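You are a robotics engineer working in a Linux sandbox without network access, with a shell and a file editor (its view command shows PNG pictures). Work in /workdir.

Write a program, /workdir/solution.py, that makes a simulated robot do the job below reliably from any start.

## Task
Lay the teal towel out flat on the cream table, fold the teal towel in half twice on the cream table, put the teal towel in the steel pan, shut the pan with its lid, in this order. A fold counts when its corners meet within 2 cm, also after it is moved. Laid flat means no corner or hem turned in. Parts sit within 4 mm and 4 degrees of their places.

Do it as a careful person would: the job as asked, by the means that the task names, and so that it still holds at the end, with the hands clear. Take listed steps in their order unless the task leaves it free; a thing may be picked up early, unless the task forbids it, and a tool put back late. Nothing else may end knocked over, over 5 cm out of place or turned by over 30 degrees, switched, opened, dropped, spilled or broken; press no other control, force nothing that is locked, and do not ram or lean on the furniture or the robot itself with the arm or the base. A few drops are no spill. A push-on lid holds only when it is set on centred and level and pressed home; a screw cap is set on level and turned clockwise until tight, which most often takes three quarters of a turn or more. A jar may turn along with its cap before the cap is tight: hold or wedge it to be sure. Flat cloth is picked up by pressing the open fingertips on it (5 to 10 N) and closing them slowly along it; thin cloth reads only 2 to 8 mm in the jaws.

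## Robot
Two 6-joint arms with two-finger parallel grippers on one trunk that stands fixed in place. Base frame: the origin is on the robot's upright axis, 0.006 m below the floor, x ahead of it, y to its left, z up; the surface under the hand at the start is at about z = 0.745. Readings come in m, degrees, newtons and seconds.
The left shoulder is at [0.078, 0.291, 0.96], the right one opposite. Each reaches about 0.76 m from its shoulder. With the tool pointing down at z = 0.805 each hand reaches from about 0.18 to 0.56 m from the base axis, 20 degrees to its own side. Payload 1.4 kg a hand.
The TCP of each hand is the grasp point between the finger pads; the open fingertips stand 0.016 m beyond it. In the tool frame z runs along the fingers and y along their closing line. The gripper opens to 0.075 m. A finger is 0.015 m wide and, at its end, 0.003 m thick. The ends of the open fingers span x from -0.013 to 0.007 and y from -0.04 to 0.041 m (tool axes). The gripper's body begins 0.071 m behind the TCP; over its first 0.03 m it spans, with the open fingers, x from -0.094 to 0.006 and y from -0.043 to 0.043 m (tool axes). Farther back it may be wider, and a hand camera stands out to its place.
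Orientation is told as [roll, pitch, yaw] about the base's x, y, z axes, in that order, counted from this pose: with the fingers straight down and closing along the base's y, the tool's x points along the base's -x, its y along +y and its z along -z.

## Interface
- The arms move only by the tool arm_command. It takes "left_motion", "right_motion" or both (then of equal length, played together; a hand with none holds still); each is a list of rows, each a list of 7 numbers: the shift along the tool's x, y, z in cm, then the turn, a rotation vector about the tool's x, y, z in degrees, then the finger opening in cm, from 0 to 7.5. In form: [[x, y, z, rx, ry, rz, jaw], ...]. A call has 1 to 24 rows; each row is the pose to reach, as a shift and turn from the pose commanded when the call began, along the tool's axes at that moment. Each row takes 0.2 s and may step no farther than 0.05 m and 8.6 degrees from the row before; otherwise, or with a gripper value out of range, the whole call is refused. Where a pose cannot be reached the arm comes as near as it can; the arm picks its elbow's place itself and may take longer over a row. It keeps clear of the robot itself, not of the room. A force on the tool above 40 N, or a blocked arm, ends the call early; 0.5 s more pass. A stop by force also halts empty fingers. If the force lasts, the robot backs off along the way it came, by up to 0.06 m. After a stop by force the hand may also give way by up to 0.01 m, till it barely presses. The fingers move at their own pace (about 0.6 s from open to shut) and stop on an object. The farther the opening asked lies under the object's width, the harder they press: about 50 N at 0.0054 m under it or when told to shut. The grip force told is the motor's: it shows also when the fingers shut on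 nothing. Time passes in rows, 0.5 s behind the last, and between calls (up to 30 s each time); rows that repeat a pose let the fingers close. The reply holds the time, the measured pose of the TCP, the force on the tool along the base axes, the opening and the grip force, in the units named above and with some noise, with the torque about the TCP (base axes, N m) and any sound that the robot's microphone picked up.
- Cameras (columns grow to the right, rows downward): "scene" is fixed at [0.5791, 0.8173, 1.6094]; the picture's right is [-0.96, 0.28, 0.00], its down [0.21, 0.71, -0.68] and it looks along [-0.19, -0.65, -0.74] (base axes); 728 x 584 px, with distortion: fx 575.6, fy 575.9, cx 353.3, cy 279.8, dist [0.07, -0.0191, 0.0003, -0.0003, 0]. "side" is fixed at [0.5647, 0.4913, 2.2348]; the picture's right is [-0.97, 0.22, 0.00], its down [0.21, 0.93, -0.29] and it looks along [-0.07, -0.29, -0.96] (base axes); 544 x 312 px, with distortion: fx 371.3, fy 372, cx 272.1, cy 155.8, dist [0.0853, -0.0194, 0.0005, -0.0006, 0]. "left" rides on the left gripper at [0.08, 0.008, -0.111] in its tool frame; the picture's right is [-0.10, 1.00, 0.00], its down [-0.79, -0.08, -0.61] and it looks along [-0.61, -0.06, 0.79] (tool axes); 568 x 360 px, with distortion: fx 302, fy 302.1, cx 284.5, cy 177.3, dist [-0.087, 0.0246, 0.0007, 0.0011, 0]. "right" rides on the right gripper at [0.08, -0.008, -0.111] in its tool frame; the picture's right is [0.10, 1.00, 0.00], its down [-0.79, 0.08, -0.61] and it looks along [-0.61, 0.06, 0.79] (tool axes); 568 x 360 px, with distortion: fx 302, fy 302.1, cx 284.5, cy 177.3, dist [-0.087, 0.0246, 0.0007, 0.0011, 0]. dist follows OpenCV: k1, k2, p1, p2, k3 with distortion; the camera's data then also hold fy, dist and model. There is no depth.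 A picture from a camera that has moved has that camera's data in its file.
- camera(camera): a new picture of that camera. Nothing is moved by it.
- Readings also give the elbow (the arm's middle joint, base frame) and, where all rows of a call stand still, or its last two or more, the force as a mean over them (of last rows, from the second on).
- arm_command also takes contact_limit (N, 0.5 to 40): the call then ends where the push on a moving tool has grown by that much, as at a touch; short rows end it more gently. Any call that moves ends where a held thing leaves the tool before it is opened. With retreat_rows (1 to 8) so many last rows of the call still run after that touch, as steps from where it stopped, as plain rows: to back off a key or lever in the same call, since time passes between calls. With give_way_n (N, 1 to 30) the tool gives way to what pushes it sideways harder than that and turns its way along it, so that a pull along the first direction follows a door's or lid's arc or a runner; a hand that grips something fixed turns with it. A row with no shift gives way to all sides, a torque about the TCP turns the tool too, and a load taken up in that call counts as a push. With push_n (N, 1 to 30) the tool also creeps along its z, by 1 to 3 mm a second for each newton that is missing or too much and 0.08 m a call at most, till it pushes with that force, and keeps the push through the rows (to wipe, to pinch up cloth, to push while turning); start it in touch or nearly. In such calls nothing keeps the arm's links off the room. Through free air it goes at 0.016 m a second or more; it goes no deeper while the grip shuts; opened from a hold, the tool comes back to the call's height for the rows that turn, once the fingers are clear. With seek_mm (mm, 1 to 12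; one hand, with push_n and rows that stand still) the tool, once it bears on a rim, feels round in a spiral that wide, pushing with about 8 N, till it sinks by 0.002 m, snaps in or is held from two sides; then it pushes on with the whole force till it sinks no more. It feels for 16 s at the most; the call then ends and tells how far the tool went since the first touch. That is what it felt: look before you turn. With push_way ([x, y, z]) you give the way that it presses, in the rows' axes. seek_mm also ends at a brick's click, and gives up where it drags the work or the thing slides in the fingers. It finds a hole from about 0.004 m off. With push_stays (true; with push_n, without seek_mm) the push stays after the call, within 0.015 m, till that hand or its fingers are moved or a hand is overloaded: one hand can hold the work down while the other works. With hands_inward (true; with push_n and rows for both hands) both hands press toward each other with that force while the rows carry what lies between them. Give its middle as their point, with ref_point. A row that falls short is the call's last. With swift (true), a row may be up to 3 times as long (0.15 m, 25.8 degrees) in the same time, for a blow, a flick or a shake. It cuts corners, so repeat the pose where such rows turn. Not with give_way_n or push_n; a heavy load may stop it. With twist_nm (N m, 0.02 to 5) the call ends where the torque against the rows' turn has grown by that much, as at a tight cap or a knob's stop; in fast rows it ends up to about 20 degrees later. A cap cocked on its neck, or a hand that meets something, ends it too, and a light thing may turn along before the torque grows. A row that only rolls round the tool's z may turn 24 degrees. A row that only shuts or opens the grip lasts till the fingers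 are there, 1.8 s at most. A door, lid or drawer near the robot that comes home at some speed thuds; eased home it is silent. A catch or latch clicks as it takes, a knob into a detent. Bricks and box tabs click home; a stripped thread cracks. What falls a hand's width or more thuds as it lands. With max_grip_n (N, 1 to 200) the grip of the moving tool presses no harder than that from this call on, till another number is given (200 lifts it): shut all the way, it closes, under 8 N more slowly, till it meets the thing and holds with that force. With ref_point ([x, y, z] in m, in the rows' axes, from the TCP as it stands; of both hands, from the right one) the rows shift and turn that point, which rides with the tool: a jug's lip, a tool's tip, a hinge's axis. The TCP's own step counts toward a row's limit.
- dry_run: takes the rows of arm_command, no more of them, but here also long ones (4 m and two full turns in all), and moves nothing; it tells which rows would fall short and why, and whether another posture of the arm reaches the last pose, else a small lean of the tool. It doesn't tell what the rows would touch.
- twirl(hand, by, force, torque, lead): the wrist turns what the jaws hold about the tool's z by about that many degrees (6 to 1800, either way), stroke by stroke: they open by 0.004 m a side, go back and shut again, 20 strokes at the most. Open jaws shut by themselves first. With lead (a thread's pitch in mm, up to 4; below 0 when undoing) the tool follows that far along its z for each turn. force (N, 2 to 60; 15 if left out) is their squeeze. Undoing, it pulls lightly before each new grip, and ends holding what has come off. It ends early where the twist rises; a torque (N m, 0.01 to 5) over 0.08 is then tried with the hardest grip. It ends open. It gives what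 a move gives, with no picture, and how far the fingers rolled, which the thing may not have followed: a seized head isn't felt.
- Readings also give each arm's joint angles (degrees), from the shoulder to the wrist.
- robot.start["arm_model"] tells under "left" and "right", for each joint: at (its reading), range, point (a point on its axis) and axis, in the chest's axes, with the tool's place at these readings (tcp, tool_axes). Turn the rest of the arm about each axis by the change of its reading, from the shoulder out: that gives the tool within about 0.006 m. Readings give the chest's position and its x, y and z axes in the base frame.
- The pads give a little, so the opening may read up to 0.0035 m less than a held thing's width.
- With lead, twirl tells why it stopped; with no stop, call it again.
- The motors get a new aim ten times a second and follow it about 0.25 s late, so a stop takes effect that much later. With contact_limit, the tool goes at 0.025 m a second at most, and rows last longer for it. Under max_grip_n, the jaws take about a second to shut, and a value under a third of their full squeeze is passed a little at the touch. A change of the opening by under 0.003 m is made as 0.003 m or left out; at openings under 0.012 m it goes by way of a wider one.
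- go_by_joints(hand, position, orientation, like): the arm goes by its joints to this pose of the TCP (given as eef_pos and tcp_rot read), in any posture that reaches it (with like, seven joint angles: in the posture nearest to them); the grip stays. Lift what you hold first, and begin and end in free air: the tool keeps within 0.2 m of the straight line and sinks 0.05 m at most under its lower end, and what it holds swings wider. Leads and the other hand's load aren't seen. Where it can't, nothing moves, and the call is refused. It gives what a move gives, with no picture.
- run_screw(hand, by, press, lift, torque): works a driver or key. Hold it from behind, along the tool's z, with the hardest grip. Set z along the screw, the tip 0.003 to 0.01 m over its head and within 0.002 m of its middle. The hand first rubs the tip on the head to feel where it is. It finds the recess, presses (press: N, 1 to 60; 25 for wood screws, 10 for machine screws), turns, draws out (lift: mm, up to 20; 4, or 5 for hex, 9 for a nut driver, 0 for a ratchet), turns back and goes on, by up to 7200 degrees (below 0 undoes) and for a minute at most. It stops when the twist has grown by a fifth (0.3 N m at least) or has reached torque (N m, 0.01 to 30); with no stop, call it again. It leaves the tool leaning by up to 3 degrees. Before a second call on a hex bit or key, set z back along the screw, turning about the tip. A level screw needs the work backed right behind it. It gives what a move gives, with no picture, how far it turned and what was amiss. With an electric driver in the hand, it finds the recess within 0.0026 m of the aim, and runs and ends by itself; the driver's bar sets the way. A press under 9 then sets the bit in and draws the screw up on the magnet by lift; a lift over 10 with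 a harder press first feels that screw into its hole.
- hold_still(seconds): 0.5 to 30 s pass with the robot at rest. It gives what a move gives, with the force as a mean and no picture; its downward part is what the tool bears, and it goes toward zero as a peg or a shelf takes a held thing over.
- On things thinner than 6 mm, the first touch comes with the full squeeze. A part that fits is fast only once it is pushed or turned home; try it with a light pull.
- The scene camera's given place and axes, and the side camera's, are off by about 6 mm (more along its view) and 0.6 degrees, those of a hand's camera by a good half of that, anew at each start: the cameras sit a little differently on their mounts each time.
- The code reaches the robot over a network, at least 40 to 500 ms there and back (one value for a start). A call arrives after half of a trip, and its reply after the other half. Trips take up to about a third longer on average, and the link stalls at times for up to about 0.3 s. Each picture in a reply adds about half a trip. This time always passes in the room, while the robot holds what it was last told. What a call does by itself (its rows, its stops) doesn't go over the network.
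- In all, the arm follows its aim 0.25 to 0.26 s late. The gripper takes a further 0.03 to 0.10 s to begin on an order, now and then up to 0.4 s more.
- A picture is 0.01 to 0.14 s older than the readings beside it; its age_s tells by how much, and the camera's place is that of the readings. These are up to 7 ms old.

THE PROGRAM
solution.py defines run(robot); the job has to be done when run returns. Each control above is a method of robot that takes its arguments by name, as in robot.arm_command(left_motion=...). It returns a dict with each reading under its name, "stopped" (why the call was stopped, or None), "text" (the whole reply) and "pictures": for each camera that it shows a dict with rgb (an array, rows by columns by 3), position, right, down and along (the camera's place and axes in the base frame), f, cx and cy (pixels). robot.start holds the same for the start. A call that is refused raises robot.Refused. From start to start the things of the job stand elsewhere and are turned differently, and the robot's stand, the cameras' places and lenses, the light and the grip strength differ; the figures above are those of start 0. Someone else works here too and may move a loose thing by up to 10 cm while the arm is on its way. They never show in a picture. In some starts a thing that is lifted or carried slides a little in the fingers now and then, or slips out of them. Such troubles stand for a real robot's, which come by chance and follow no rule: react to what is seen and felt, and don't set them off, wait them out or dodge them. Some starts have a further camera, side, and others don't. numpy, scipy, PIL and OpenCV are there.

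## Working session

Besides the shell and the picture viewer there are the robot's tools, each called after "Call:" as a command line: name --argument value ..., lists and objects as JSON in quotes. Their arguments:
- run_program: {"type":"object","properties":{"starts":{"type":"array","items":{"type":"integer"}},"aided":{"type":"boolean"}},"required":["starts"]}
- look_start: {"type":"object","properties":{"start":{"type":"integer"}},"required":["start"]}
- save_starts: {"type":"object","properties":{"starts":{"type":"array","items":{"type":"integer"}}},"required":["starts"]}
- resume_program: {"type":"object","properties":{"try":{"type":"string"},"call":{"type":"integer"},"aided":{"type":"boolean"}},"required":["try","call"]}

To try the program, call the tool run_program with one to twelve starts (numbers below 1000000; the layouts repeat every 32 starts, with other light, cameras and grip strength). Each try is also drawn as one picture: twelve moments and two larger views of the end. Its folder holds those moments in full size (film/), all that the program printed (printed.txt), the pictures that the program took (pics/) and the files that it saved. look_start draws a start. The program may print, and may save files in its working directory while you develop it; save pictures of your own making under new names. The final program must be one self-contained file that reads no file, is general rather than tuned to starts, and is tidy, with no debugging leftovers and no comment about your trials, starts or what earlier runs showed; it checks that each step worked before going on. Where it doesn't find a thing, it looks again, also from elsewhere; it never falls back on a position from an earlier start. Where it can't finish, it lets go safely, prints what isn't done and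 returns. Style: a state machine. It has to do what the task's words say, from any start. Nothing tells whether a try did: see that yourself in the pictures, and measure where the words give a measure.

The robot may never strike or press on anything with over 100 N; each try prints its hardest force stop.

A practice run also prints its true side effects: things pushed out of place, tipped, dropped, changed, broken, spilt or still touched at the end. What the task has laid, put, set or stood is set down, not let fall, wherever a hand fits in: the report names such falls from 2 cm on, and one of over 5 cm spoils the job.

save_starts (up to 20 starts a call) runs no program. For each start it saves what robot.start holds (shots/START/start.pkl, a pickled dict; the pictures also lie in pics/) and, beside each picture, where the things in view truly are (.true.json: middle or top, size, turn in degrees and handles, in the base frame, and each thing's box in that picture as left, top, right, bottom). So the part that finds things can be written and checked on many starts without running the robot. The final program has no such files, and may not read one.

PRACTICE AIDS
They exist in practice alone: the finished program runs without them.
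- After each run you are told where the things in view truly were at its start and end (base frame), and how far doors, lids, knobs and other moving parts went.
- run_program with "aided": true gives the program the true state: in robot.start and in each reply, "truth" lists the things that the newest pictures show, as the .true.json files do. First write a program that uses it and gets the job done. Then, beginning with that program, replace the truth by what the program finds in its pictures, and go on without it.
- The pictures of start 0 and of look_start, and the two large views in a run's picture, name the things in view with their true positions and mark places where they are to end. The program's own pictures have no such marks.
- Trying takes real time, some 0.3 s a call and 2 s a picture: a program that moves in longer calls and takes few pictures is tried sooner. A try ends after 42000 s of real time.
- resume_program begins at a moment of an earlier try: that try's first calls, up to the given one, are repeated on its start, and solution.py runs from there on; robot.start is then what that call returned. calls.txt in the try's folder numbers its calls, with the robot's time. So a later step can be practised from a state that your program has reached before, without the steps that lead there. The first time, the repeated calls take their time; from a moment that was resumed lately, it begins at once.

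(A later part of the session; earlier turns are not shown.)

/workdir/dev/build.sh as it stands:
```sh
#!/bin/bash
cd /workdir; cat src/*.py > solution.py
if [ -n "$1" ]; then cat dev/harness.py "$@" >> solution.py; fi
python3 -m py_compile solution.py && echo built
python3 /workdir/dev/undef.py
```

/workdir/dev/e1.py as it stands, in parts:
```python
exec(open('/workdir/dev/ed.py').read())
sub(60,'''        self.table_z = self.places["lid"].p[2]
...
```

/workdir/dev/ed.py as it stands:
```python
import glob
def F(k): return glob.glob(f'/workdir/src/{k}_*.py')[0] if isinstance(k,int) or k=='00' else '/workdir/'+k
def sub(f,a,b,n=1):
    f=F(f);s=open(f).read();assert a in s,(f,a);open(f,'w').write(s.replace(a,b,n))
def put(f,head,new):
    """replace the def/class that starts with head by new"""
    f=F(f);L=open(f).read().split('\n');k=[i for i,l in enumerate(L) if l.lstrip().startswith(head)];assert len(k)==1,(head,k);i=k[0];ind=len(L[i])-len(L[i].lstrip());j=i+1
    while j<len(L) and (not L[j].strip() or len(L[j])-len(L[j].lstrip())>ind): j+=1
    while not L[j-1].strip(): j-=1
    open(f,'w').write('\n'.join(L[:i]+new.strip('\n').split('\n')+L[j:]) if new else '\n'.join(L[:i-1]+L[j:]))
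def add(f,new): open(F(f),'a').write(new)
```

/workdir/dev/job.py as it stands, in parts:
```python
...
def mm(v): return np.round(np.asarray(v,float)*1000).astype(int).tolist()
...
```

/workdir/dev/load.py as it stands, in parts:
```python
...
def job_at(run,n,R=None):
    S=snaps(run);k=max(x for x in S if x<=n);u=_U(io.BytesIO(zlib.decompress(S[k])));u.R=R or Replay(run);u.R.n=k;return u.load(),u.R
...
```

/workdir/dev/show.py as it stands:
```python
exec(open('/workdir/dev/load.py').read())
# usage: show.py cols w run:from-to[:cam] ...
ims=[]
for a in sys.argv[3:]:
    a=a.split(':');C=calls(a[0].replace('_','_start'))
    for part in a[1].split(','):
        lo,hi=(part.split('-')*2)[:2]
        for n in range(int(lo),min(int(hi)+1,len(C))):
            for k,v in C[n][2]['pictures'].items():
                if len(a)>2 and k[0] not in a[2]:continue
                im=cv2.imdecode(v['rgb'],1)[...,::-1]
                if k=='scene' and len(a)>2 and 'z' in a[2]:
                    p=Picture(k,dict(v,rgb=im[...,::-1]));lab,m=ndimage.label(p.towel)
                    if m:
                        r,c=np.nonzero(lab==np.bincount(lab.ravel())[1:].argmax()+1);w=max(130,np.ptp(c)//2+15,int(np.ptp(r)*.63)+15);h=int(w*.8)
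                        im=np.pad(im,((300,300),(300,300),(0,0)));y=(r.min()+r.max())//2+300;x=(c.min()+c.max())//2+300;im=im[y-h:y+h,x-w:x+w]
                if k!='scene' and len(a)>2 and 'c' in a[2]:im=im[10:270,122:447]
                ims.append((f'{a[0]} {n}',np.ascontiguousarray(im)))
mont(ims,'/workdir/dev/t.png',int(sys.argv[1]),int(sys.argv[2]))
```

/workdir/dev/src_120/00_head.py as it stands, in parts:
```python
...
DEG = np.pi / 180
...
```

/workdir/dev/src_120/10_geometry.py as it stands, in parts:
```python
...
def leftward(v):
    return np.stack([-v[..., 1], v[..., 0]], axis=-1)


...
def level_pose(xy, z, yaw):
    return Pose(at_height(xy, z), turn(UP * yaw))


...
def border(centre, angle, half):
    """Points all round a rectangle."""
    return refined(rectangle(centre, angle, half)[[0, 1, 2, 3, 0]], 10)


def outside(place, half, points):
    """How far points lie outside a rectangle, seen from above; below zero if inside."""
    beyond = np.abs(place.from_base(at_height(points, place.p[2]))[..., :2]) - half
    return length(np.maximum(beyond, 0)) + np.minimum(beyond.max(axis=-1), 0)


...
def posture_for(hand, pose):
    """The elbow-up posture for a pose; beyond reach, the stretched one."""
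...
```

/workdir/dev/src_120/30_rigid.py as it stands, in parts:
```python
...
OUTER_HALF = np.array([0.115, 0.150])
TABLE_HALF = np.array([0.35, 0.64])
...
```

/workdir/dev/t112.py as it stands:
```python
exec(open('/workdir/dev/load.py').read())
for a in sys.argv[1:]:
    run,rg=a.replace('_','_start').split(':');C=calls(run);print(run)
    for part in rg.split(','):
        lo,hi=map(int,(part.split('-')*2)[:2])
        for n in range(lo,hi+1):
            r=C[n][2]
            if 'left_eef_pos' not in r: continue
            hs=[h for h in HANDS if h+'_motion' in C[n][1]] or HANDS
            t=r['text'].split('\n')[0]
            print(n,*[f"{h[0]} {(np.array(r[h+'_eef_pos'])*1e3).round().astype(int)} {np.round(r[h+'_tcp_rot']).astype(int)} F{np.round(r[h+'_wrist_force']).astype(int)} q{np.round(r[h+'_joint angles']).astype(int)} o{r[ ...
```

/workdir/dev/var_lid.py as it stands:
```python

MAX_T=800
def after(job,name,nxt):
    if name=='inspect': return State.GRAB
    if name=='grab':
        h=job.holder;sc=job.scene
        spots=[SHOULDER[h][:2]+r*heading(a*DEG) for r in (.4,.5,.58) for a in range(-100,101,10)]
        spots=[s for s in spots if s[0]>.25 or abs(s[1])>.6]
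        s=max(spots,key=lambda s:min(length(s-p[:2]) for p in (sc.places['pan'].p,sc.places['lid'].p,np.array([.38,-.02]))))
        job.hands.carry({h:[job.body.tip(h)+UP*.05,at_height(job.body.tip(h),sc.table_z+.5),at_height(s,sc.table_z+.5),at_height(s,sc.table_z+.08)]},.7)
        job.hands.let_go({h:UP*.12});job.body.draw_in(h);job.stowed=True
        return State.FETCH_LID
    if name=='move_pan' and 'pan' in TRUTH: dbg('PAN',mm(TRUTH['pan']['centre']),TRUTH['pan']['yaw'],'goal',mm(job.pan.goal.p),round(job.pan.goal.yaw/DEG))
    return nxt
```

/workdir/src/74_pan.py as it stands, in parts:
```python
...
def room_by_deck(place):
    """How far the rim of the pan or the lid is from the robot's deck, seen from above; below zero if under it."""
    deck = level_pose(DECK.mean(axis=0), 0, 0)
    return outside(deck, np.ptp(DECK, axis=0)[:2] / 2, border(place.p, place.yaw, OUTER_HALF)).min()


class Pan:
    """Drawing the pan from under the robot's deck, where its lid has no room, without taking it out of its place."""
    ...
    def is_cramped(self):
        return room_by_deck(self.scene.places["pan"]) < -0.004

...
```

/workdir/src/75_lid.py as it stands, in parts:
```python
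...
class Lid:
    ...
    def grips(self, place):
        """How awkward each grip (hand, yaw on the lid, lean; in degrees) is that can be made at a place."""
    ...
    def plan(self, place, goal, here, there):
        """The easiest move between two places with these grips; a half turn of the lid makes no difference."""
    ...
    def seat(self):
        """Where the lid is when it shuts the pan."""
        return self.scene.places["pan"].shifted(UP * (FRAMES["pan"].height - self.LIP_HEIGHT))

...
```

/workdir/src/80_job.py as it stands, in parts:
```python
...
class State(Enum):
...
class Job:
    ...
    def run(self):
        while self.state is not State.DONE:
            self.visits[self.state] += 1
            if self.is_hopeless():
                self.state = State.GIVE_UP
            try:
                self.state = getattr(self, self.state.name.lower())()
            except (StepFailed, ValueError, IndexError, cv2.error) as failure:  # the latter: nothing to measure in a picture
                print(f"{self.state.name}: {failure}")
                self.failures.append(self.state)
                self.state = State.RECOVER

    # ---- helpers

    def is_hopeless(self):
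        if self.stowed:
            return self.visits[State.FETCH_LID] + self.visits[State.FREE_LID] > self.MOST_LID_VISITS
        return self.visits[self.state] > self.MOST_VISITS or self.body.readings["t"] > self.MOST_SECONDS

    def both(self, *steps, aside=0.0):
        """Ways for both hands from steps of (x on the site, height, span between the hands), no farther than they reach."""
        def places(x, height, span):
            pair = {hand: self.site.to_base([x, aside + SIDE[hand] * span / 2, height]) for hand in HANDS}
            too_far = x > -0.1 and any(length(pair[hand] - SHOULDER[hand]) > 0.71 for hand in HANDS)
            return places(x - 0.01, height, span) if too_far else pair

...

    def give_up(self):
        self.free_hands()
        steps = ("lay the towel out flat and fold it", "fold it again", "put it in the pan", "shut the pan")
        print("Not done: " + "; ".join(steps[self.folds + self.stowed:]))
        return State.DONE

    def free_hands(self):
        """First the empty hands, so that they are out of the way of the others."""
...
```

```bash
cd /workdir && cat > /tmp/e.py <<'E'
exec(open('/workdir/dev/ed.py').read())
put(80,'def is_hopeless(','''
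    def is_hopeless(self):
        return (self.visits[self.state] > self.MOST_VISITS
                or self.visits[State.FETCH_LID] + self.visits[State.FREE_LID] > self.MOST_LID_VISITS
                or self.body.readings["t"] > self.MOST_SECONDS and self.folds < 2)
''')
sub(80,"                self.state = State.RECOVER\n","                self.state = State.DONE if self.state is State.GIVE_UP else State.RECOVER\n")
put(80,'def give_up(','''
    def give_up(self):
        steps = ("lay the towel out flat and fold it", "fold it again", "put it in the pan", "shut the pan")
        print("Not done: " + "; ".join(steps[self.folds + self.stowed:]))
        self.free_hands()
        return State.DONE
''')
E
python3 /tmp/e.py; dev/build.sh dev/var_lid.py dev/job.py
cat > /tmp/t.py <<'E'
exec(open('/workdir/dev/load.py').read())
job,R=job_at('120_start73',690);P=Pan(job.body,job.scene,job.hands);S=job.scene
S.find=lambda n:S.places[n]
print(P.is_cramped(),S.places['pan'].p,S.places['pan'].yaw/DEG,S.table.p,S.table.yaw/DEG)
home=S.places['pan']
for k in range(7):
    t0=time.time();pull=P.plan()
    print(mm(P.goal.p-home.p) if 0 else np.round(P.goal.p-home.p,3),round(P.goal.yaw/DEG),round(room_by_deck(P.goal),3),'edge',round(outside(S.table,TABLE_HALF,border(P.goal.p,P.goal.yaw,OUTER_HALF)).max(),3),f'{time.time()-t0:.1f}')
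    if not pull: break
    a,b=pull;pan=S.places['pan'];r=(a.p-pan.p)[:2];d=(b.p-a.p)[:2];c2=.186**2
    n=leftward(r);F=np.linalg.solve(np.eye(2)+np.outer(n,n)/c2,d)
    S.places['pan']=pan=level_pose(pan.p[:2]+F,pan.p[2],pan.yaw+n@F/c2)
    print('  ',np.round(a.p,3),np.round(d,3),np.round(posture_for('right',a)/DEG),'->',np.round(pan.p-home.p,3),round(pan.yaw/DEG),round(room_by_deck(pan),3))
L=job.lid;print(len(L.grips(L.seat())))
E
python3 /tmp/t.py
```

```text
built
undefined set() set() unused {'VARIANT'}
True [ 0.093 -0.544  0.739] 24.427626258002768 [ 0.386 -0.277  0.739] -49.17296959842165
[-0.    -0.041  0.   ] 0 0.001 edge -0.032 0.1
   [ 0.239 -0.596  0.791] [-0.033 -0.096] [-60.  37. 100.  43.   0.   6.] -> [-0.02  -0.057  0.   ] 9 0.001
[-0.    -0.041  0.   ] 0 0.001 edge -0.032 0.0
   [-0.037 -0.616  0.791] [0.019 0.032] [-104.   34.  106.   40.    0.  -23.] -> [ 0.    -0.032  0.   ] 5 -0.013
[-0.    -0.041  0.   ] 0 0.001 edge -0.032 0.0
   [ 0.213 -0.673  0.791] [-0.008 -0.018] [-69.  48.  80.  52.   0.  16.] -> [-0.003 -0.044  0.   ] 2 0.002
[-0.    -0.041  0.   ] 0 0.001 edge -0.032 0.0
   [-0.022 -0.59   0.791] [0.003 0.006] [-104.   29.  114.   37.    0.  -16.] -> [ 0.    -0.039  0.   ] 1 -0.002
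[-0.    -0.041  0.   ] 0 0.001 edge -0.032 0.0
133
```

```bash
cd /workdir && sed -i 's/places\["pan"\]) < -0.004/places["pan"]) < -0.012/' src/74_pan.py && dev/build.sh dev/var_lid.py dev/job.py
```

```text
built
undefined set() set() unused {'VARIANT'}
```

Call:
run_program --starts '[205,14,9,73,105,137,52,85,25,29,219,2]' --aided true

```text
start 205: the program ran to its end; ended at 841 s after 516 calls; force stops 0; side effects: face towel on the floor; picture: runs/121_start205/film.png
truly, at the start (base frame, m): teal towel middle [0.353, 0.217, 0.761], its own corners [[0.412, 0.307, 0.744], [0.4, 0.16, 0.749], [0.417, 0.211, 0.787], [0.212, 0.268, 0.741]], 26% lying open; cream table top [0.456, 0.194, 0.738], turned -58.0 degrees; steel pan top [0.645, -0.089, 0.742], turned 147.0 degrees; steel pan middle [0.645, -0.089, 0.768], turned 147.0 degrees; clear pan lid middle [0.207, 0.462, 0.758], turned 24.0 degrees
truly, at the end (base frame, m): teal towel middle [-0.074, 0.858, 0.021], its own corners [[-0.043, 0.946, 0.001], [-0.072, 0.864, 0.001], [0.049, 0.826, 0.003], [-0.202, 0.962, 0.016]], 27% lying open; cream table top [0.456, 0.194, 0.738], turned -58.0 degrees; steel pan top [0.67, -0.066, 0.742], turned 145.0 degrees; steel pan middle [0.67, -0.066, 0.768], turned 145.0 degrees; clear pan lid middle [0.671, -0.077, 0.818], turned -18.0 degrees

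start 14: the program ran to its end; ended at 681 s after 412 calls; force stops 0; side effects: face towel on the floor; picture: runs/121_start14/film.png
truly, at the start (base frame, m): teal towel middle [0.532, 0.026, 0.765], its own corners [[0.613, 0.097, 0.749], [0.549, -0.054, 0.746], [0.578, 0.008, 0.802], [0.413, 0.112, 0.746]], 26% lying open; cream table top [0.637, 0.024, 0.743], turned -87.0 degrees; steel pan top [0.669, -0.333, 0.747], turned 59.0 degrees; steel pan middle [0.669, -0.333, 0.773], turned 59.0 degrees; clear pan lid middle [0.563, 0.357, 0.763], turned -147.0 degrees
truly, at the end (base frame, m): teal towel middle [0.016, 0.863, 0.021], its own corners [[0.076, 1.023, 0.006], [-0.068, 0.853, 0.006], [-0.054, 0.99, 0.006], [-0.02, 0.908, 0.049]], 35% lying open; cream table top [0.637, 0.024, 0.743], turned -87.0 degrees; steel pan top [0.667, -0.339, 0.747], turned 62.0 degrees; steel pan middle [0.667, -0.339, 0.773], turned 62.0 degrees; clear pan lid middle [0.669, -0.338, 0.815], turned -118.0 degrees

start 9: the program ran to its end; ended at 447 s after 248 calls; force stops 0; side effects: none; picture: runs/121_start9/film.png
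truly, at the start (base frame, m): teal towel middle [0.303, -0.24, 0.755], its own corners [[0.405, -0.224, 0.735], [0.269, -0.318, 0.735], [0.343, -0.305, 0.768], [0.249, -0.098, 0.735]], 25% lying open; cream table top [0.392, -0.294, 0.732], turned -138.0 degrees; steel pan top [0.095, -0.549, 0.736], turned -156.0 degrees; steel pan middle [0.095, -0.549, 0.762], turned -156.0 degrees; clear pan lid middle [0.614, 0.031, 0.752], turned 129.0 degrees
truly, at the end (base frame, m): teal towel middle [0.57, -0.514, 0.761], its own corners [[0.639, -0.441, 0.735], [0.603, -0.612, 0.72], [0.606, -0.454, 0.735], [0.605, -0.476, 0.748]], 19% lying open; cream table top [0.392, -0.294, 0.732], turned -138.0 degrees; steel pan top [0.093, -0.591, 0.736], turned -179.0 degrees; steel pan middle [0.093, -0.591, 0.762], turned -179.0 degrees; clear pan lid middle [0.094, -0.593, 0.804], turned -179.0 degrees

start 73: the program ran to its end; ended at 366 s after 202 calls; force stops 0; side effects: none; picture: runs/121_start73/film.png
truly, at the start (base frame, m): teal towel middle [0.303, -0.24, 0.761], its own corners [[0.405, -0.224, 0.742], [0.269, -0.318, 0.742], [0.343, -0.305, 0.775], [0.249, -0.098, 0.742]], 25% lying open; cream table top [0.392, -0.294, 0.739], turned -138.0 degrees; steel pan top [0.095, -0.549, 0.743], turned -156.0 degrees; steel pan middle [0.095, -0.549, 0.769], turned -156.0 degrees; clear pan lid middle [0.614, 0.031, 0.759], turned 129.0 degrees
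truly, at the end (base frame, m): teal towel middle [0.564, -0.508, 0.775], its own corners [[0.633, -0.539, 0.781], [0.641, -0.565, 0.746], [0.508, -0.512, 0.742], [0.574, -0.414, 0.743]], 16% lying open; cream table top [0.392, -0.294, 0.739], turned -138.0 degrees; steel pan top [0.073, -0.545, 0.743], turned -163.0 degrees; steel pan middle [0.073, -0.545, 0.769], turned -163.0 degrees; clear pan lid middle [0.64, 0.177, 0.759], turned -134.0 degrees

start 105: the program ran to its end; ended at 331 s after 192 calls; force stops 0; side effects: none; picture: runs/121_start105/film.png
truly, at the start (base frame, m): teal towel middle [0.303, -0.24, 0.758], its own corners [[0.405, -0.224, 0.739], [0.269, -0.318, 0.738], [0.343, -0.305, 0.772], [0.249, -0.098, 0.739]], 25% lying open; cream table top [0.392, -0.294, 0.736], turned -138.0 degrees; steel pan top [0.095, -0.549, 0.74], turned -156.0 degrees; steel pan middle [0.095, -0.549, 0.766], turned -156.0 degrees; clear pan lid middle [0.614, 0.031, 0.756], turned 129.0 degrees
truly, at the end (base frame, m): teal towel middle [0.575, -0.503, 0.765], its own corners [[0.653, -0.483, 0.804], [0.698, -0.487, 0.739], [0.527, -0.531, 0.738], [0.603, -0.445, 0.741]], 21% lying open; cream table top [0.392, -0.294, 0.736], turned -138.0 degrees; steel pan top [0.094, -0.58, 0.74], turned -179.0 degrees; steel pan middle [0.094, -0.58, 0.766], turned -179.0 degrees; clear pan lid middle [0.628, 0.16, 0.756], turned -134.0 degrees

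start 137: the program ran to its end; ended at 818 s after 369 calls; force stops 1, the hardest at 64 N; side effects: towel lid is still touched; picture: runs/121_start137/film.png
truly, at the start (base frame, m): teal towel middle [0.303, -0.24, 0.755], its own corners [[0.405, -0.224, 0.735], [0.269, -0.318, 0.735], [0.343, -0.305, 0.768], [0.249, -0.098, 0.735]], 25% lying open; cream table top [0.392, -0.294, 0.732], turned -138.0 degrees; steel pan top [0.095, -0.549, 0.736], turned -156.0 degrees; steel pan middle [0.095, -0.549, 0.762], turned -156.0 degrees; clear pan lid middle [0.614, 0.031, 0.752], turned 129.0 degrees
truly, at the end (base frame, m): teal towel middle [0.571, -0.521, 0.76], its own corners [[0.661, -0.499, 0.743], [0.679, -0.48, 0.735], [0.505, -0.54, 0.735], [0.585, -0.415, 0.735]], 20% lying open; cream table top [0.392, -0.294, 0.732], turned -138.0 degrees; steel pan top [0.034, -0.59, 0.736], turned 169.0 degrees; steel pan middle [0.034, -0.59, 0.762], turned 169.0 degrees; clear pan lid middle [0.261, -0.247, 0.82], turned 162.0 degrees

start 52: the program ran to its end; ended at 331 s after 181 calls; force stops 0; side effects: face towel on the floor; picture: runs/121_start52/film.png
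truly, at the start (base frame, m): teal towel middle [0.309, -0.219, 0.769], its own corners [[0.416, -0.206, 0.753], [0.279, -0.295, 0.75], [0.337, -0.26, 0.806], [0.258, -0.082, 0.75]], 26% lying open; cream table top [0.395, -0.279, 0.747], turned -121.0 degrees; steel pan top [0.246, -0.555, 0.751], turned 136.0 degrees; steel pan middle [0.246, -0.555, 0.777], turned 136.0 degrees; clear pan lid middle [0.519, 0.065, 0.767], turned 121.0 degrees
truly, at the end (base frame, m): teal towel middle [-0.045, -0.813, 0.022], its own corners [[-0.027, -0.822, 0.01], [0.118, -0.908, 0.015], [-0.091, -0.937, 0.015], [-0.027, -0.613, 0.01]], 42% lying open; cream table top [0.395, -0.279, 0.747], turned -121.0 degrees; steel pan top [0.251, -0.545, 0.751], turned 137.0 degrees; steel pan middle [0.251, -0.545, 0.777], turned 137.0 degrees; clear pan lid middle [0.253, -0.545, 0.819], turned -43.0 degrees

start 85: the program ran to its end; ended at 341 s after 207 calls; force stops 0; side effects: none; picture: runs/121_start85/film.png
truly, at the start (base frame, m): teal towel middle [0.375, -0.329, 0.76], its own corners [[0.482, -0.347, 0.743], [0.324, -0.393, 0.741], [0.391, -0.377, 0.796], [0.366, -0.183, 0.741]], 26% lying open; cream table top [0.44, -0.412, 0.738], turned -138.0 degrees; steel pan top [0.119, -0.654, 0.742], turned 73.0 degrees; steel pan middle [0.119, -0.654, 0.768], turned 73.0 degrees; clear pan lid middle [0.648, -0.107, 0.758], turned 59.0 degrees
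truly, at the end (base frame, m): teal towel middle [0.593, -0.46, 0.764], its own corners [[0.69, -0.447, 0.741], [0.58, -0.549, 0.741], [0.615, -0.521, 0.741], [0.619, -0.396, 0.74]], 23% lying open; cream table top [0.44, -0.412, 0.738], turned -138.0 degrees; steel pan top [0.123, -0.656, 0.742], turned 72.0 degrees; steel pan middle [0.123, -0.656, 0.768], turned 72.0 degrees; clear pan lid middle [0.124, -0.658, 0.81], turned -108.0 degrees

start 25: the program ran to its end; ended at 402 s after 201 calls; force stops 0; side effects: none; picture: runs/121_start25/film.png
truly, at the start (base frame, m): teal towel middle [0.34, 0.313, 0.766], its own corners [[0.427, 0.368, 0.747], [0.335, 0.225, 0.746], [0.412, 0.258, 0.761], [0.233, 0.418, 0.746]], 25% lying open; cream table top [0.473, 0.337, 0.743], turned -76.0 degrees; steel pan top [0.468, -0.051, 0.747], turned -113.0 degrees; steel pan middle [0.468, -0.051, 0.773], turned -113.0 degrees; clear pan lid middle [0.347, 0.722, 0.763], turned -178.0 degrees
truly, at the end (base frame, m): teal towel middle [0.585, 0.468, 0.779], its own corners [[0.585, 0.565, 0.773], [0.613, 0.509, 0.746], [0.64, 0.389, 0.77], [0.615, 0.521, 0.769]], 16% lying open; cream table top [0.473, 0.337, 0.743], turned -76.0 degrees; steel pan top [0.46, -0.062, 0.747], turned -113.0 degrees; steel pan middle [0.46, -0.062, 0.773], turned -113.0 degrees; clear pan lid middle [0.46, -0.063, 0.815], turned 67.0 degrees

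start 29: the program ran to its end; ended at 351 s after 211 calls; force stops 0; side effects: face towel on the floor; picture: runs/121_start29/film.png
truly, at the start (base frame, m): teal towel middle [0.509, 0.091, 0.753], its own corners [[0.581, 0.172, 0.736], [0.537, 0.014, 0.734], [0.558, 0.079, 0.789], [0.381, 0.162, 0.734]], 26% lying open; cream table top [0.614, 0.103, 0.731], turned -80.0 degrees; steel pan top [0.573, -0.267, 0.735], turned -167.0 degrees; steel pan middle [0.573, -0.267, 0.761], turned -167.0 degrees; clear pan lid middle [0.424, 0.417, 0.751], turned -79.0 degrees
truly, at the end (base frame, m): teal towel middle [-0.032, 0.849, 0.012], its own corners [[-0.024, 0.893, -0.004], [-0.02, 0.827, 0.0], [-0.056, 0.963, -0.006], [0.082, 0.774, -0.006]], 26% lying open; cream table top [0.614, 0.103, 0.731], turned -80.0 degrees; steel pan top [0.574, -0.264, 0.735], turned -168.0 degrees; steel pan middle [0.574, -0.264, 0.761], turned -168.0 degrees; clear pan lid middle [0.575, -0.262, 0.803], turned -168.0 degrees

start 219: the program ran to its end; ended at 319 s after 195 calls; force stops 0; side effects: face towel on the floor; picture: runs/121_start219/film.png
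truly, at the start (base frame, m): teal towel middle [0.418, -0.031, 0.769], its own corners [[0.506, 0.037, 0.754], [0.432, -0.108, 0.751], [0.44, -0.044, 0.814], [0.303, 0.062, 0.751]], 29% lying open; cream table top [0.5, -0.109, 0.748], turned -99.0 degrees; steel pan top [0.3, -0.512, 0.752], turned 180.0 degrees; steel pan middle [0.3, -0.512, 0.778], turned 180.0 degrees; clear pan lid middle [0.483, 0.328, 0.768], turned 82.0 degrees
truly, at the end (base frame, m): teal towel middle [0.131, 0.362, 0.028], its own corners [[0.087, 0.356, 0.011], [0.17, 0.163, 0.022], [0.214, 0.313, 0.011], [-0.028, 0.453, 0.013]], 29% lying open; cream table top [0.5, -0.109, 0.748], turned -99.0 degrees; steel pan top [0.299, -0.509, 0.752], turned -180.0 degrees; steel pan middle [0.299, -0.509, 0.778], turned -180.0 degrees; clear pan lid middle [0.301, -0.508, 0.82], turned 0.0 degrees

start 2: the program ran to its end; ended at 330 s after 181 calls; force stops 0; side effects: face towel on the floor; picture: runs/121_start2/film.png
truly, at the start (base frame, m): teal towel middle [0.397, 0.07, 0.757], its own corners [[0.495, 0.107, 0.74], [0.384, -0.011, 0.738], [0.442, 0.024, 0.786], [0.316, 0.199, 0.739]], 26% lying open; cream table top [0.478, 0.038, 0.736], turned -87.0 degrees; steel pan top [0.319, -0.289, 0.74], turned -176.0 degrees; steel pan middle [0.319, -0.289, 0.766], turned -176.0 degrees; clear pan lid middle [0.394, 0.478, 0.756], turned 11.0 degrees
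truly, at the end (base frame, m): teal towel middle [-0.041, 0.854, 0.02], its own corners [[-0.008, 0.853, -0.001], [-0.02, 0.74, -0.001], [-0.169, 0.932, 0.011], [0.035, 0.758, -0.001]], 25% lying open; cream table top [0.478, 0.038, 0.736], turned -87.0 degrees; steel pan top [0.317, -0.276, 0.74], turned -175.0 degrees; steel pan middle [0.317, -0.276, 0.766], turned -175.0 degrees; clear pan lid middle [0.317, -0.274, 0.808], turned 5.0 degrees
```

```bash
cd /workdir; N=$(ls runs | tail -1 | cut -c1-3); cat > dev/lidlog.sh <<'E'
for r in $(ls /workdir/runs | grep "^$1_"); do f=/workdir/runs/$r/log.txt; echo "$r $(grep -E ' (rub|slid|felt|wall|PAN|LID|glass) |^[A-Z_]+: |stop at|Not done|Trace|STOP' $f | sed -E 's/^ +[0-9]+ //; s/ open .*//; s/, /,/g; s/ goal.*//; s/ t[0-9]$//; s/0\.00/./' | cut -c1-60 | head -${2:-30} | tr '\n' '|')"; done
E
bash dev/lidlog.sh $N
```

```text
121_start105 wall .28 [235,-594,789] [-34,-96,0]|PAN [94,-593,766] -178.0|wall .28 [-25,-597,789] [4,17,0]|PAN [95,-582,766] -180.0|wall .28 [-24,-592,789] [3,11,0]|PAN [96,-574,766] 180.0|wall .28 [-24,-673,789] [3,-17,0]|PAN [93,-589,766] -179.0|wall .28 [195,-497,789] [6,-23,0]|PAN [94,-608,766] 179.0|wall .28 [-28,-674,789] [6,-16,0]|PAN [94,-621,766] -179.0|wall .28 [-25,-612,789] [4,31,0]|PAN [96,-599,766] 179.0|wall .28 [197,-719,789] [4,29,0]|PAN [94,-580,766] -179.0|PAN [94,-580,766] -179.0|Not done: fold it again; put it in the pan; shut the pan|
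121_start137 wall .29 [240,-599,785] [-33,-96,0]|PAN [93,-594,762] -178.0|wall .29 [197,-471,785] [8,-3,0]|PAN [94,-596,762] -179.0|wall .32 [198,-475,785] [7,0,0]|PAN [93,-597,762] -179.0|wall .29 [198,-476,785] [7,1,0]|PAN [94,-595,762] -179.0|PAN [94,-595,762] -179.0|glass 0.0881 [65,-30,50] -34|   STOP 184 row 3 (right hand): the held thing left the tool|SHUT_PAN: the fingers missed the lid's knob|   STOP 214 row 3 (right hand): the force on the tool passed|FREE_LID: an arm was held up|FETCH_LID: the lid or the pan wasn't found|FETCH_LID: the lid or the pan wasn't found|FETCH_LID: the lid or the pan wasn't found|FETCH_LID: the lid or the pan wasn't found|FETCH_LID: the lid or the pan wasn't found|FETCH_LID: the lid or the pan wasn't found|369 stop at free_lid|
121_start14 glass 0.0854 [4,-6,50] -11|rub [0,0] -.36 [9,-38,51] 0|rub [-9,24] -.28 [5,-26,50] 0|rub [0,12] -.18 [5,-19,50] 1|rub [0,0] -.08 [8,-20,50] 0|slid .33 [9,2,47] 0|felt .2 [20,-1,47] 0|rub [0,0] -0.0 [8,7,50] 6|rub [0,23] .09 [9,20,50] 7|rub [-7,10] .17 [1,28,50] 7|rub [0,0] .23 [0,28,50] 8|slid .14 [10,0,50] 8|felt .02 [27,-24,50] 8|rub [0,9] .46 [23,-25,50] 7|slid .63 [25,-12,50] 4|felt .21 [45,-43,49] 6|rub [0,0] -.02 [30,0,47] 0|SHUT_PAN: the lid slipped out of the fingers|glass 0.086 [0,-9,50] -13|rub [0,0] -.39 [5,-34,51] -1|rub [0,18] -.33 [6,-21,51] -4|rub [0,0] .13 [2,-24,47] 0|rub [0,9] .19 [0,-13,47] -1|slid .65 [1,2,42] 0|felt .77 [2,-1,42] 0|LID [2,1,42] 0.0 tilt 0|
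121_start2 glass 0.085 [-5,-3,50] -11|rub [0,0] -.01 [-2,-19,46] 0|rub [0,0] -0.0 [-1,-18,46] -1|rub [0,0] .01 [-1,-18,46] -1|rub [0,0] .03 [0,-16,46] -1|slid .44 [0,2,42] 0|felt .82 [0,2,42] 0|LID [0,2,42] 0.0 tilt 0|
121_start205 glass 0.0867 [3,-1,50] -13|rub [0,0] .54 [15,-8,50] -6|slid .6 [23,-4,49] -3|felt .3 [34,-1,47] 0|rub [0,0] .74 [0,1,42] 0|slid .75 [1,-1,42] 0|felt .81 [1,2,42] 0|LID [2,1,42] 0.0 tilt 0|glass 0.0865 [-1,2,50] -12|rub [0,7] -.52 [-11,-15,50] 17|rub [15,13] -.47 [-7,-5,50] 16|rub [10,0] -.46 [2,-4,50] 15|rub [0,0] -.44 [0,0,50] 15|slid -.43 [12,35,50] 18|felt .06 [-5,15,50] 17|rub [0,0] .13 [-16,18,50] 17|rub [18,19] .11 [-6,31,50] 17|rub [9,9] .11 [0,41,50] 15|rub [0,0] .15 [-1,43,50] 16|slid .14 [3,11,50] 17|felt -.05 [-6,-5,50] 17|rub [10,8] .54 [-6,0,50] 17|slid .53 [4,35,50] 19|felt -.04 [-16,13,50] 18|rub [10,9] .48 [-14,35,50] 17|slid .6 [-12,11,50] 18|felt -.11 [-21,-7,50] 20|SHUT_PAN: the lid didn't sink into the pan|glass 0.0864 [0,7,50] -10|rub [0,0] -.11 [-10,-13,50] 18|
121_start219 glass 0.0863 [1,-3,50] -11|rub [0,0] .28 [-2,-19,47] 0|rub [0,0] .3 [-1,-19,47] 0|rub [0,0] .33 [-2,-20,47] -1|slid .88 [0,2,42] 0|felt .81 [2,1,42] 0|LID [2,1,42] 0.0 tilt 0|
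121_start25    STOP 39 row 8 (left hand): the held thing left the tool|CLEAR_SITE: something slipped out of the fingers|glass 0.0888 [-10,2,50] -15|rub [0,0] .65 [-1,-32,46] 0|slid .65 [1,-16,46] 0|felt .41 [-2,-26,46] 0|rub [0,0] 0.0138 [0,1,42] 0|slid 0.0141 [-1,0,42] 0|felt .81 [-1,0,42] 0|LID [0,-1,42] 0.0 tilt 0|
121_start29    STOP 69 row 1 (left hand): the held thing left the tool|FETCH_LID: the fingers missed the lid's knob|glass 0.086 [3,-4,50] 10|rub [0,0] .32 [1,-23,48] 0|slid .87 [0,2,42] 0|felt .74 [1,2,42] 0|LID [1,2,42] 0.0 tilt 0|
121_start52 glass 0.0874 [-4,-5,50] -10|rub [0,0] .19 [-1,-23,47] 0|rub [0,0] .19 [0,-22,47] -1|rub [0,0] .19 [-1,-22,47] -1|rub [0,0] .2 [0,-22,47] 0|slid .74 [2,2,42] 0|felt .8 [1,1,42] 0|LID [2,0,42] 0.0 tilt 0|
121_start73 wall .29 [238,-595,791] [-34,-96,0]|PAN [82,-546,769] -160.0|wall .29 [220,-604,791] [-16,-87,0]|PAN [79,-546,769] -161.0|wall .29 [216,-605,791] [-12,-86,0]|PAN [77,-546,769] -162.0|wall .29 [214,-608,791] [-10,-83,0]|PAN [76,-545,769] -162.0|wall .29 [212,-609,791] [-8,-82,0]|PAN [75,-545,769] -163.0|wall .29 [211,-609,791] [-7,-82,0]|PAN [74,-545,769] -163.0|wall .29 [210,-610,791] [-6,-81,0]|PAN [74,-545,769] -163.0|wall .29 [209,-610,791] [-5,-81,0]|PAN [73,-545,769] -163.0|PAN [73,-545,769] -163.0|Not done: fold it again; put it in the pan; shut the pan|
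121_start85    STOP 119 row 6 (right hand): the held thing left the tool|SHUT_PAN: something slipped out of the fingers|glass 0.0916 [5,5,50] -9|rub [0,0] .34 [1,-10,46] 0|slid .83 [2,2,42] 0|felt .85 [2,2,42] 0|LID [1,-2,42] 0.0 tilt 0|
121_start9 wall .29 [238,-595,785] [-34,-96,0]|PAN [90,-594,762] -178.0|wall .29 [193,-470,785] [10,0,0]|PAN [92,-593,762] -179.0|PAN [92,-593,762] -179.0|   STOP 123 row 4 (left hand): the held thing left the tool|FETCH_LID: something slipped out of the fingers|FETCH_LID: the fingers missed the lid's knob|glass 0.0872 [0,-24,50] -16|rub [0,0] .31 [1,-23,46] 0|slid .78 [2,1,42] 0|felt .85 [1,-2,42] 0|LID [1,-2,42] 0.0 tilt 0|
```

```bash
cd /workdir && grep -A12 "t[0-9]* SHUT_PAN" runs/121_start137/log.txt | head -24 | cut -c1-170; echo; grep -E "in_hand|knob|CHECK_LID|FREE_LID|glass" runs/121_start205/log.txt | cut -c1-170; echo; grep -E "in_hand|glass" runs/121_start14/log.txt | cut -c1-170; echo; grep -E "locate.*pan" runs/121_start105/log.txt runs/121_start9/log.txt| cut -c14-120
```

```text
150 t334 SHUT_PAN 
     153 locate right True 0.89 moved 4 pan err [-4, 4, 1] 0.2
     155 locate right True 0.96 moved 5 pan err [-2, 0, 1] 0.3
     157 locate right True 0.86 moved 3 lid err [-2, 4, 1] 0.1
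     179 glass 0.0881 [65, -30, 50] -34 t0
   STOP 184 row 3 (right hand): the held thing left the tool
   FAILED at 187 grasp:1947 < shut:2119 < shut_pan:2657
SHUT_PAN: the fingers missed the lid's knob
187 t405 RECOVER 
193 t419 FREE_LID 
     195 locate right False 0.00 moved 0 lid err [257, 543, -59] 61.1
     205 knob 0.5057 [0.0957, -0.6213, 0.8129]
   STOP 214 row 3 (right hand): the force on the tool passed its limit at 64 N (the readings are from

     136 glass 0.0867 [3, -1, 50] -13 t0
     142 in_hand lid err [-16, -12, 3] 5.8 tilt 2.2/0 share 0.74 z 62 guess lid err [-1, 1, -4] 1.0
     178 in_hand lid err [9, 18, 8] -0.0 tilt 0.2/2 share 0.46 z 65 guess lid err [1, 1, 1] 2.7
205 t337 CHECK_LID 
     213 knob 0.3773 [0.678, -0.0657, 0.8085]
213 t350 FREE_LID 
     223 knob 0.3881 [0.678, -0.0677, 0.8085]
     269 glass 0.0865 [-1, 2, 50] -12 t0
     275 in_hand lid err [-22, 47, 16] -16.0 tilt 6.6/0 share 0.68 z 76 guess lid err [6, 4, 5] 0.4
     325 in_hand lid err [5, 48, 1] 2.6 tilt 3.3/0 share 0.38 z 61 guess lid err [11, 10, -2] -16.7
     373 in_hand lid err [16, 11, -14] -20.2 tilt 6.7/0 share 0.09 z 46 guess lid err [18, 18, -5] -17.1
     415 in_hand lid err [16, 17, -10] -19.0 tilt 5.2/0 share 0.05 z 49 guess lid err [17, 20, -4] -18.0
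461 t746 FREE_LID 
     495 glass 0.0864 [0, 7, 50] -10 t0
     501 in_hand lid err [-17, 54, 16] -18.5 tilt 7.1/0 share 0.60 z 76 guess lid err [9, 6, -1] -1.0

     131 glass 0.0854 [4, -6, 50] -11 t0
     137 in_hand lid err [-21, -3, 8] 4.5 tilt 2.0/0 share 0.46 z 67 guess lid err [-1, 1, 6] 0.2
     188 in_hand lid err [-31, 34, 4] -8.7 tilt 2.7/2 share 0.51 z 60 guess lid err [-3, 0, 1] -0.8
     238 in_hand lid err [-17, 26, 2] -12.3 tilt 4.6/3 share 0.58 z 61 guess lid err [-12, -1, -1] -9.8
     281 in_hand lid err [-32, -3, 7] -1.8 tilt 3.2/3 share 0.67 z 65 guess lid err [-14, -4, 3] -8.8
     353 glass 0.086 [0, -9, 50] -13 t0
     359 in_hand lid err [-131, 9, 30] -7.5 tilt 3.8/0 share 0.50 z 89 guess lid err [0, 1, 5] 1.3

t105/log.txt:     33 locate right True 0.90 moved 1 pan err [-5, 7, 1] 0.0
t105/log.txt:     47 locate right True 0.78 moved 54 pan err [-8, -3, 1] 0.4
t105/log.txt:     61 locate right True 0.81 moved 2 pan err [-8, -12, 1] 0.3
t105/log.txt:     75 locate right True 0.94 moved 28 pan err [-9, 8, 1] 0.0
t105/log.txt:     89 locate right True 0.98 moved 5 pan err [-8, 28, 1] -0.1
t105/log.txt:     103 locate right True 0.94 moved 7 pan err [-9, 40, 1] 0.3
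t105/log.txt:     117 locate right True 0.99 moved 44 pan err [-8, 9, 1] 0.1
t105/log.txt:     131 locate right True 0.79 moved 2 pan err [-9, -12, 1] 0.4
t105/log.txt:     145 locate scene True 0.84 moved 38 pan err [-6, 8, 1] -0.3
t9/log.txt:     43 locate right True 0.94 moved 3 pan err [-3, 5, 1] 0.4
t9/log.txt:     57 locate right True 0.96 moved 45 pan err [-3, 6, 1] 0.5
t9/log.txt:     71 locate right True 0.88 moved 1 pan err [-4, 5, 1] -0.2
t9/log.txt:     88 locate scene True 0.53 moved 0 pan err [1, 6, 1] 0.1
t9/log.txt:     90 locate scene True 0.53 moved 0 pan err [1, 6, 1] 0.0
t9/log.txt:     172 locate right True 0.91 moved 5 pan err [-3, 5, 1] -0.1
t9/log.txt:     174 locate right True 1.00 moved 3 pan err [-2, 2, 1] 0.1
```

```bash
cd /workdir && grep -h "in_hand" runs/1{15,18,19,20,21}_*/log.txt | awk '{$1="";$2="";$3="";$4="";print}' | sed 's/guess lid err/G/; s/, /,/g' | cut -c1-90 | head -42; python3 dev/t112.py 121_137:160-172 | cut -c1-220; python3 dev/show.py 2 568 121_105:88-104 121_137:154-157
```

```text
    [3,1,-1] -0.1 tilt 0.5/0 share 0.88 z 58 G [-2,-2,8] -1.6
    [-3,7,3] 0.5 tilt 2.1/2 share 0.94 z 60 G [-2,0,11] 8.9
    [-2,-2,0] -0.0 tilt 0.3/0 share 0.90 z 60 G [1,-1,1] -0.1
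    [0,3,-1] -1.3 tilt 0.8/0 share 0.66 z 57 G [2,-1,1] -0.9
    [-3,-3,0] -0.8 tilt 1.0/0 share 0.97 z 59 G [0,-4,-2] -0.1
    [0,1,0] 0.3 tilt 0.5/0 share 0.94 z 58 G [-3,-2,3] 0.5
    [7,-3,3] -0.6 tilt 0.8/0 share 0.83 z 63 G [7,-3,1] -0.7
    [1,3,-1] -0.1 tilt 0.5/0 share 0.80 z 60 G [1,2,-6] -0.5
    [-15,-13,-1] 0.2 tilt 2.3/2 share 0.67 z 55 G [0,0,-3] 0.9
    [2,-2,1] 0.1 tilt 0.7/0 share 0.88 z 59 G [2,-3,3] -0.1
    [-3,-5,3] -0.1 tilt 1.3/0 share 0.91 z 61 G [-3,-2,5] -0.0
    [-3,4,1] -0.2 tilt 0.8/0 share 0.86 z 60 G [-3,2,0] -0.9
    [-1,-1,-1] 0.8 tilt 0.2/0 share 0.77 z 58 G [-3,-2,-2] 0.1
    [-6,2,0] -0.7 tilt 1.1/0 share 0.88 z 59 G [0,-1,-2] -1.6
    [-1,-2,0] 0.6 tilt 0.7/0 share 0.92 z 60 G [1,-1,3] 0.4
    [-3,-3,0] 0.2 tilt 0.7/0 share 0.97 z 59 G [1,-2,3] -0.2
    [-1,4,1] 0.9 tilt 0.5/0 share 0.86 z 60 G [1,6,4] 1.0
    [-7,5,3] -0.2 tilt 1.0/0 share 0.78 z 62 G [-9,8,16] 5.7
    [0,0,0] 0.9 tilt 0.2/0 share 0.91 z 59 G [-1,-1,1] 1.3
    [-19,-11,4] 4.7 tilt 1.7/0 share 0.79 z 63 G [0,0,2] 2.1
    [-21,21,14] 7.7 tilt 1.7/2 share 0.27 z 70 G [2,1,5] 2.6
    [-4,67,11] -6.0 tilt 5.1/2 share 0.24 z 65 G [2,1,-3] 5.1
    [52,92,14] -6.4 tilt 6.0/2 share 0.08 z 70 G [8,0,4] 4.1
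    [-11,13,11] -0.1 tilt 1.1/0 share 0.83 z 71 G [-1,3,17] 5.5
    [-21,-3,8] 4.5 tilt 2.0/0 share 0.46 z 67 G [-1,1,6] 0.2
    [-31,34,4] -8.7 tilt 2.7/2 share 0.51 z 60 G [-3,0,1] -0.8
    [-17,26,2] -12.3 tilt 4.6/3 share 0.58 z 61 G [-12,-1,-1] -9.8
    [-32,-3,7] -1.8 tilt 3.2/3 share 0.67 z 65 G [-14,-4,3] -8.8
    [-131,9,30] -7.5 tilt 3.8/0 share 0.50 z 89 G [0,1,5] 1.3
    [-2,1,0] 0.0 tilt 0.8/0 share 0.90 z 58 G [-3,0,4] 0.1
    [-16,-12,3] 5.8 tilt 2.2/0 share 0.74 z 62 G [-1,1,-4] 1.0
    [9,18,8] -0.0 tilt 0.2/2 share 0.46 z 65 G [1,1,1] 2.7
    [-22,47,16] -16.0 tilt 6.6/0 share 0.68 z 76 G [6,4,5] 0.4
    [5,48,1] 2.6 tilt 3.3/0 share 0.38 z 61 G [11,10,-2] -16.7
    [16,11,-14] -20.2 tilt 6.7/0 share 0.09 z 46 G [18,18,-5] -17.1
    [16,17,-10] -19.0 tilt 5.2/0 share 0.05 z 49 G [17,20,-4] -18.0
    [-17,54,16] -18.5 tilt 7.1/0 share 0.60 z 76 G [9,6,-1] -1.0
    [1,-1,0] 0.8 tilt 0.8/0 share 0.90 z 59 G [0,0,1] 0.5
    [0,-2,0] 0.4 tilt 0.8/0 share 0.84 z 60 G [-1,2,-3] 5.3
    [0,-4,1] 0.5 tilt 1.9/2 share 0.75 z 57 G [-2,-2,-5] 1.0
    [1,7,-1] 0.7 tilt 0.8/0 share 1.00 z 59 G [5,3,-3] 1.3
    [-1,0,0] -0.6 tilt 1.5/0 share 0.90 z 60 G [-1,-1,2] -1.3
121_start137
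160 r [357 -69 782] [  4  -4 -17] F[-1 -2  1] q[ 33  36   0 103  35  90  50] o65 
161 r [356 -71 772] [  4  -4 -17] F[ 0  1 -1] q[ 33  38   0 104  33  90  50] o65 
162 r [356 -71 770] [  4  -4 -17] F[-1  0  1] q[ 33  38   0 104  33  90  50] o31 
163 r [352 -75 783] [  3  -3 -17] F[ 0  0 -4] q[ 32  36   0 104  36  90  50] o31 
165 r [ 314 -493  853] [  0  -5 -26] F[-2  2 -4] q[-36  21   0 109  45  89 -10] o31 
166 r [ 104 -637  852] [ -2 -10 -31] F[ 4 -2  0] q[-80  20   0 110  42  83 -49] o31 
167 r [  74 -634  847] [ -4  -4 -41] F[3 1 0] q[-82  22   0 109  44  90 -41] o31 
168 r [  68 -634  845] [ -5  -3 -42] F[ 4 -3  4] q[-83  22   0 109  43  92 -40] o31 
169 r [  70 -635  844] [ -5  -3 -42] F[ 5 -7  8] q[-82  22   0 110  42  92 -40] o31 
170 r [  70 -634  844] [ -5  -3 -42] F[ 3 -2  5] q[-82  22   0 110  42  92 -40] o31 
171 r [  58 -617  838] [ -5   1 -44] F[0 0 0] q[-83  22   0 112  44  94 -40] o60 
172 r [  38 -605  876] [ -5   2 -44] F[ 1 -4 -1] q[-86  17   0 110  51  95 -42] o60 
```

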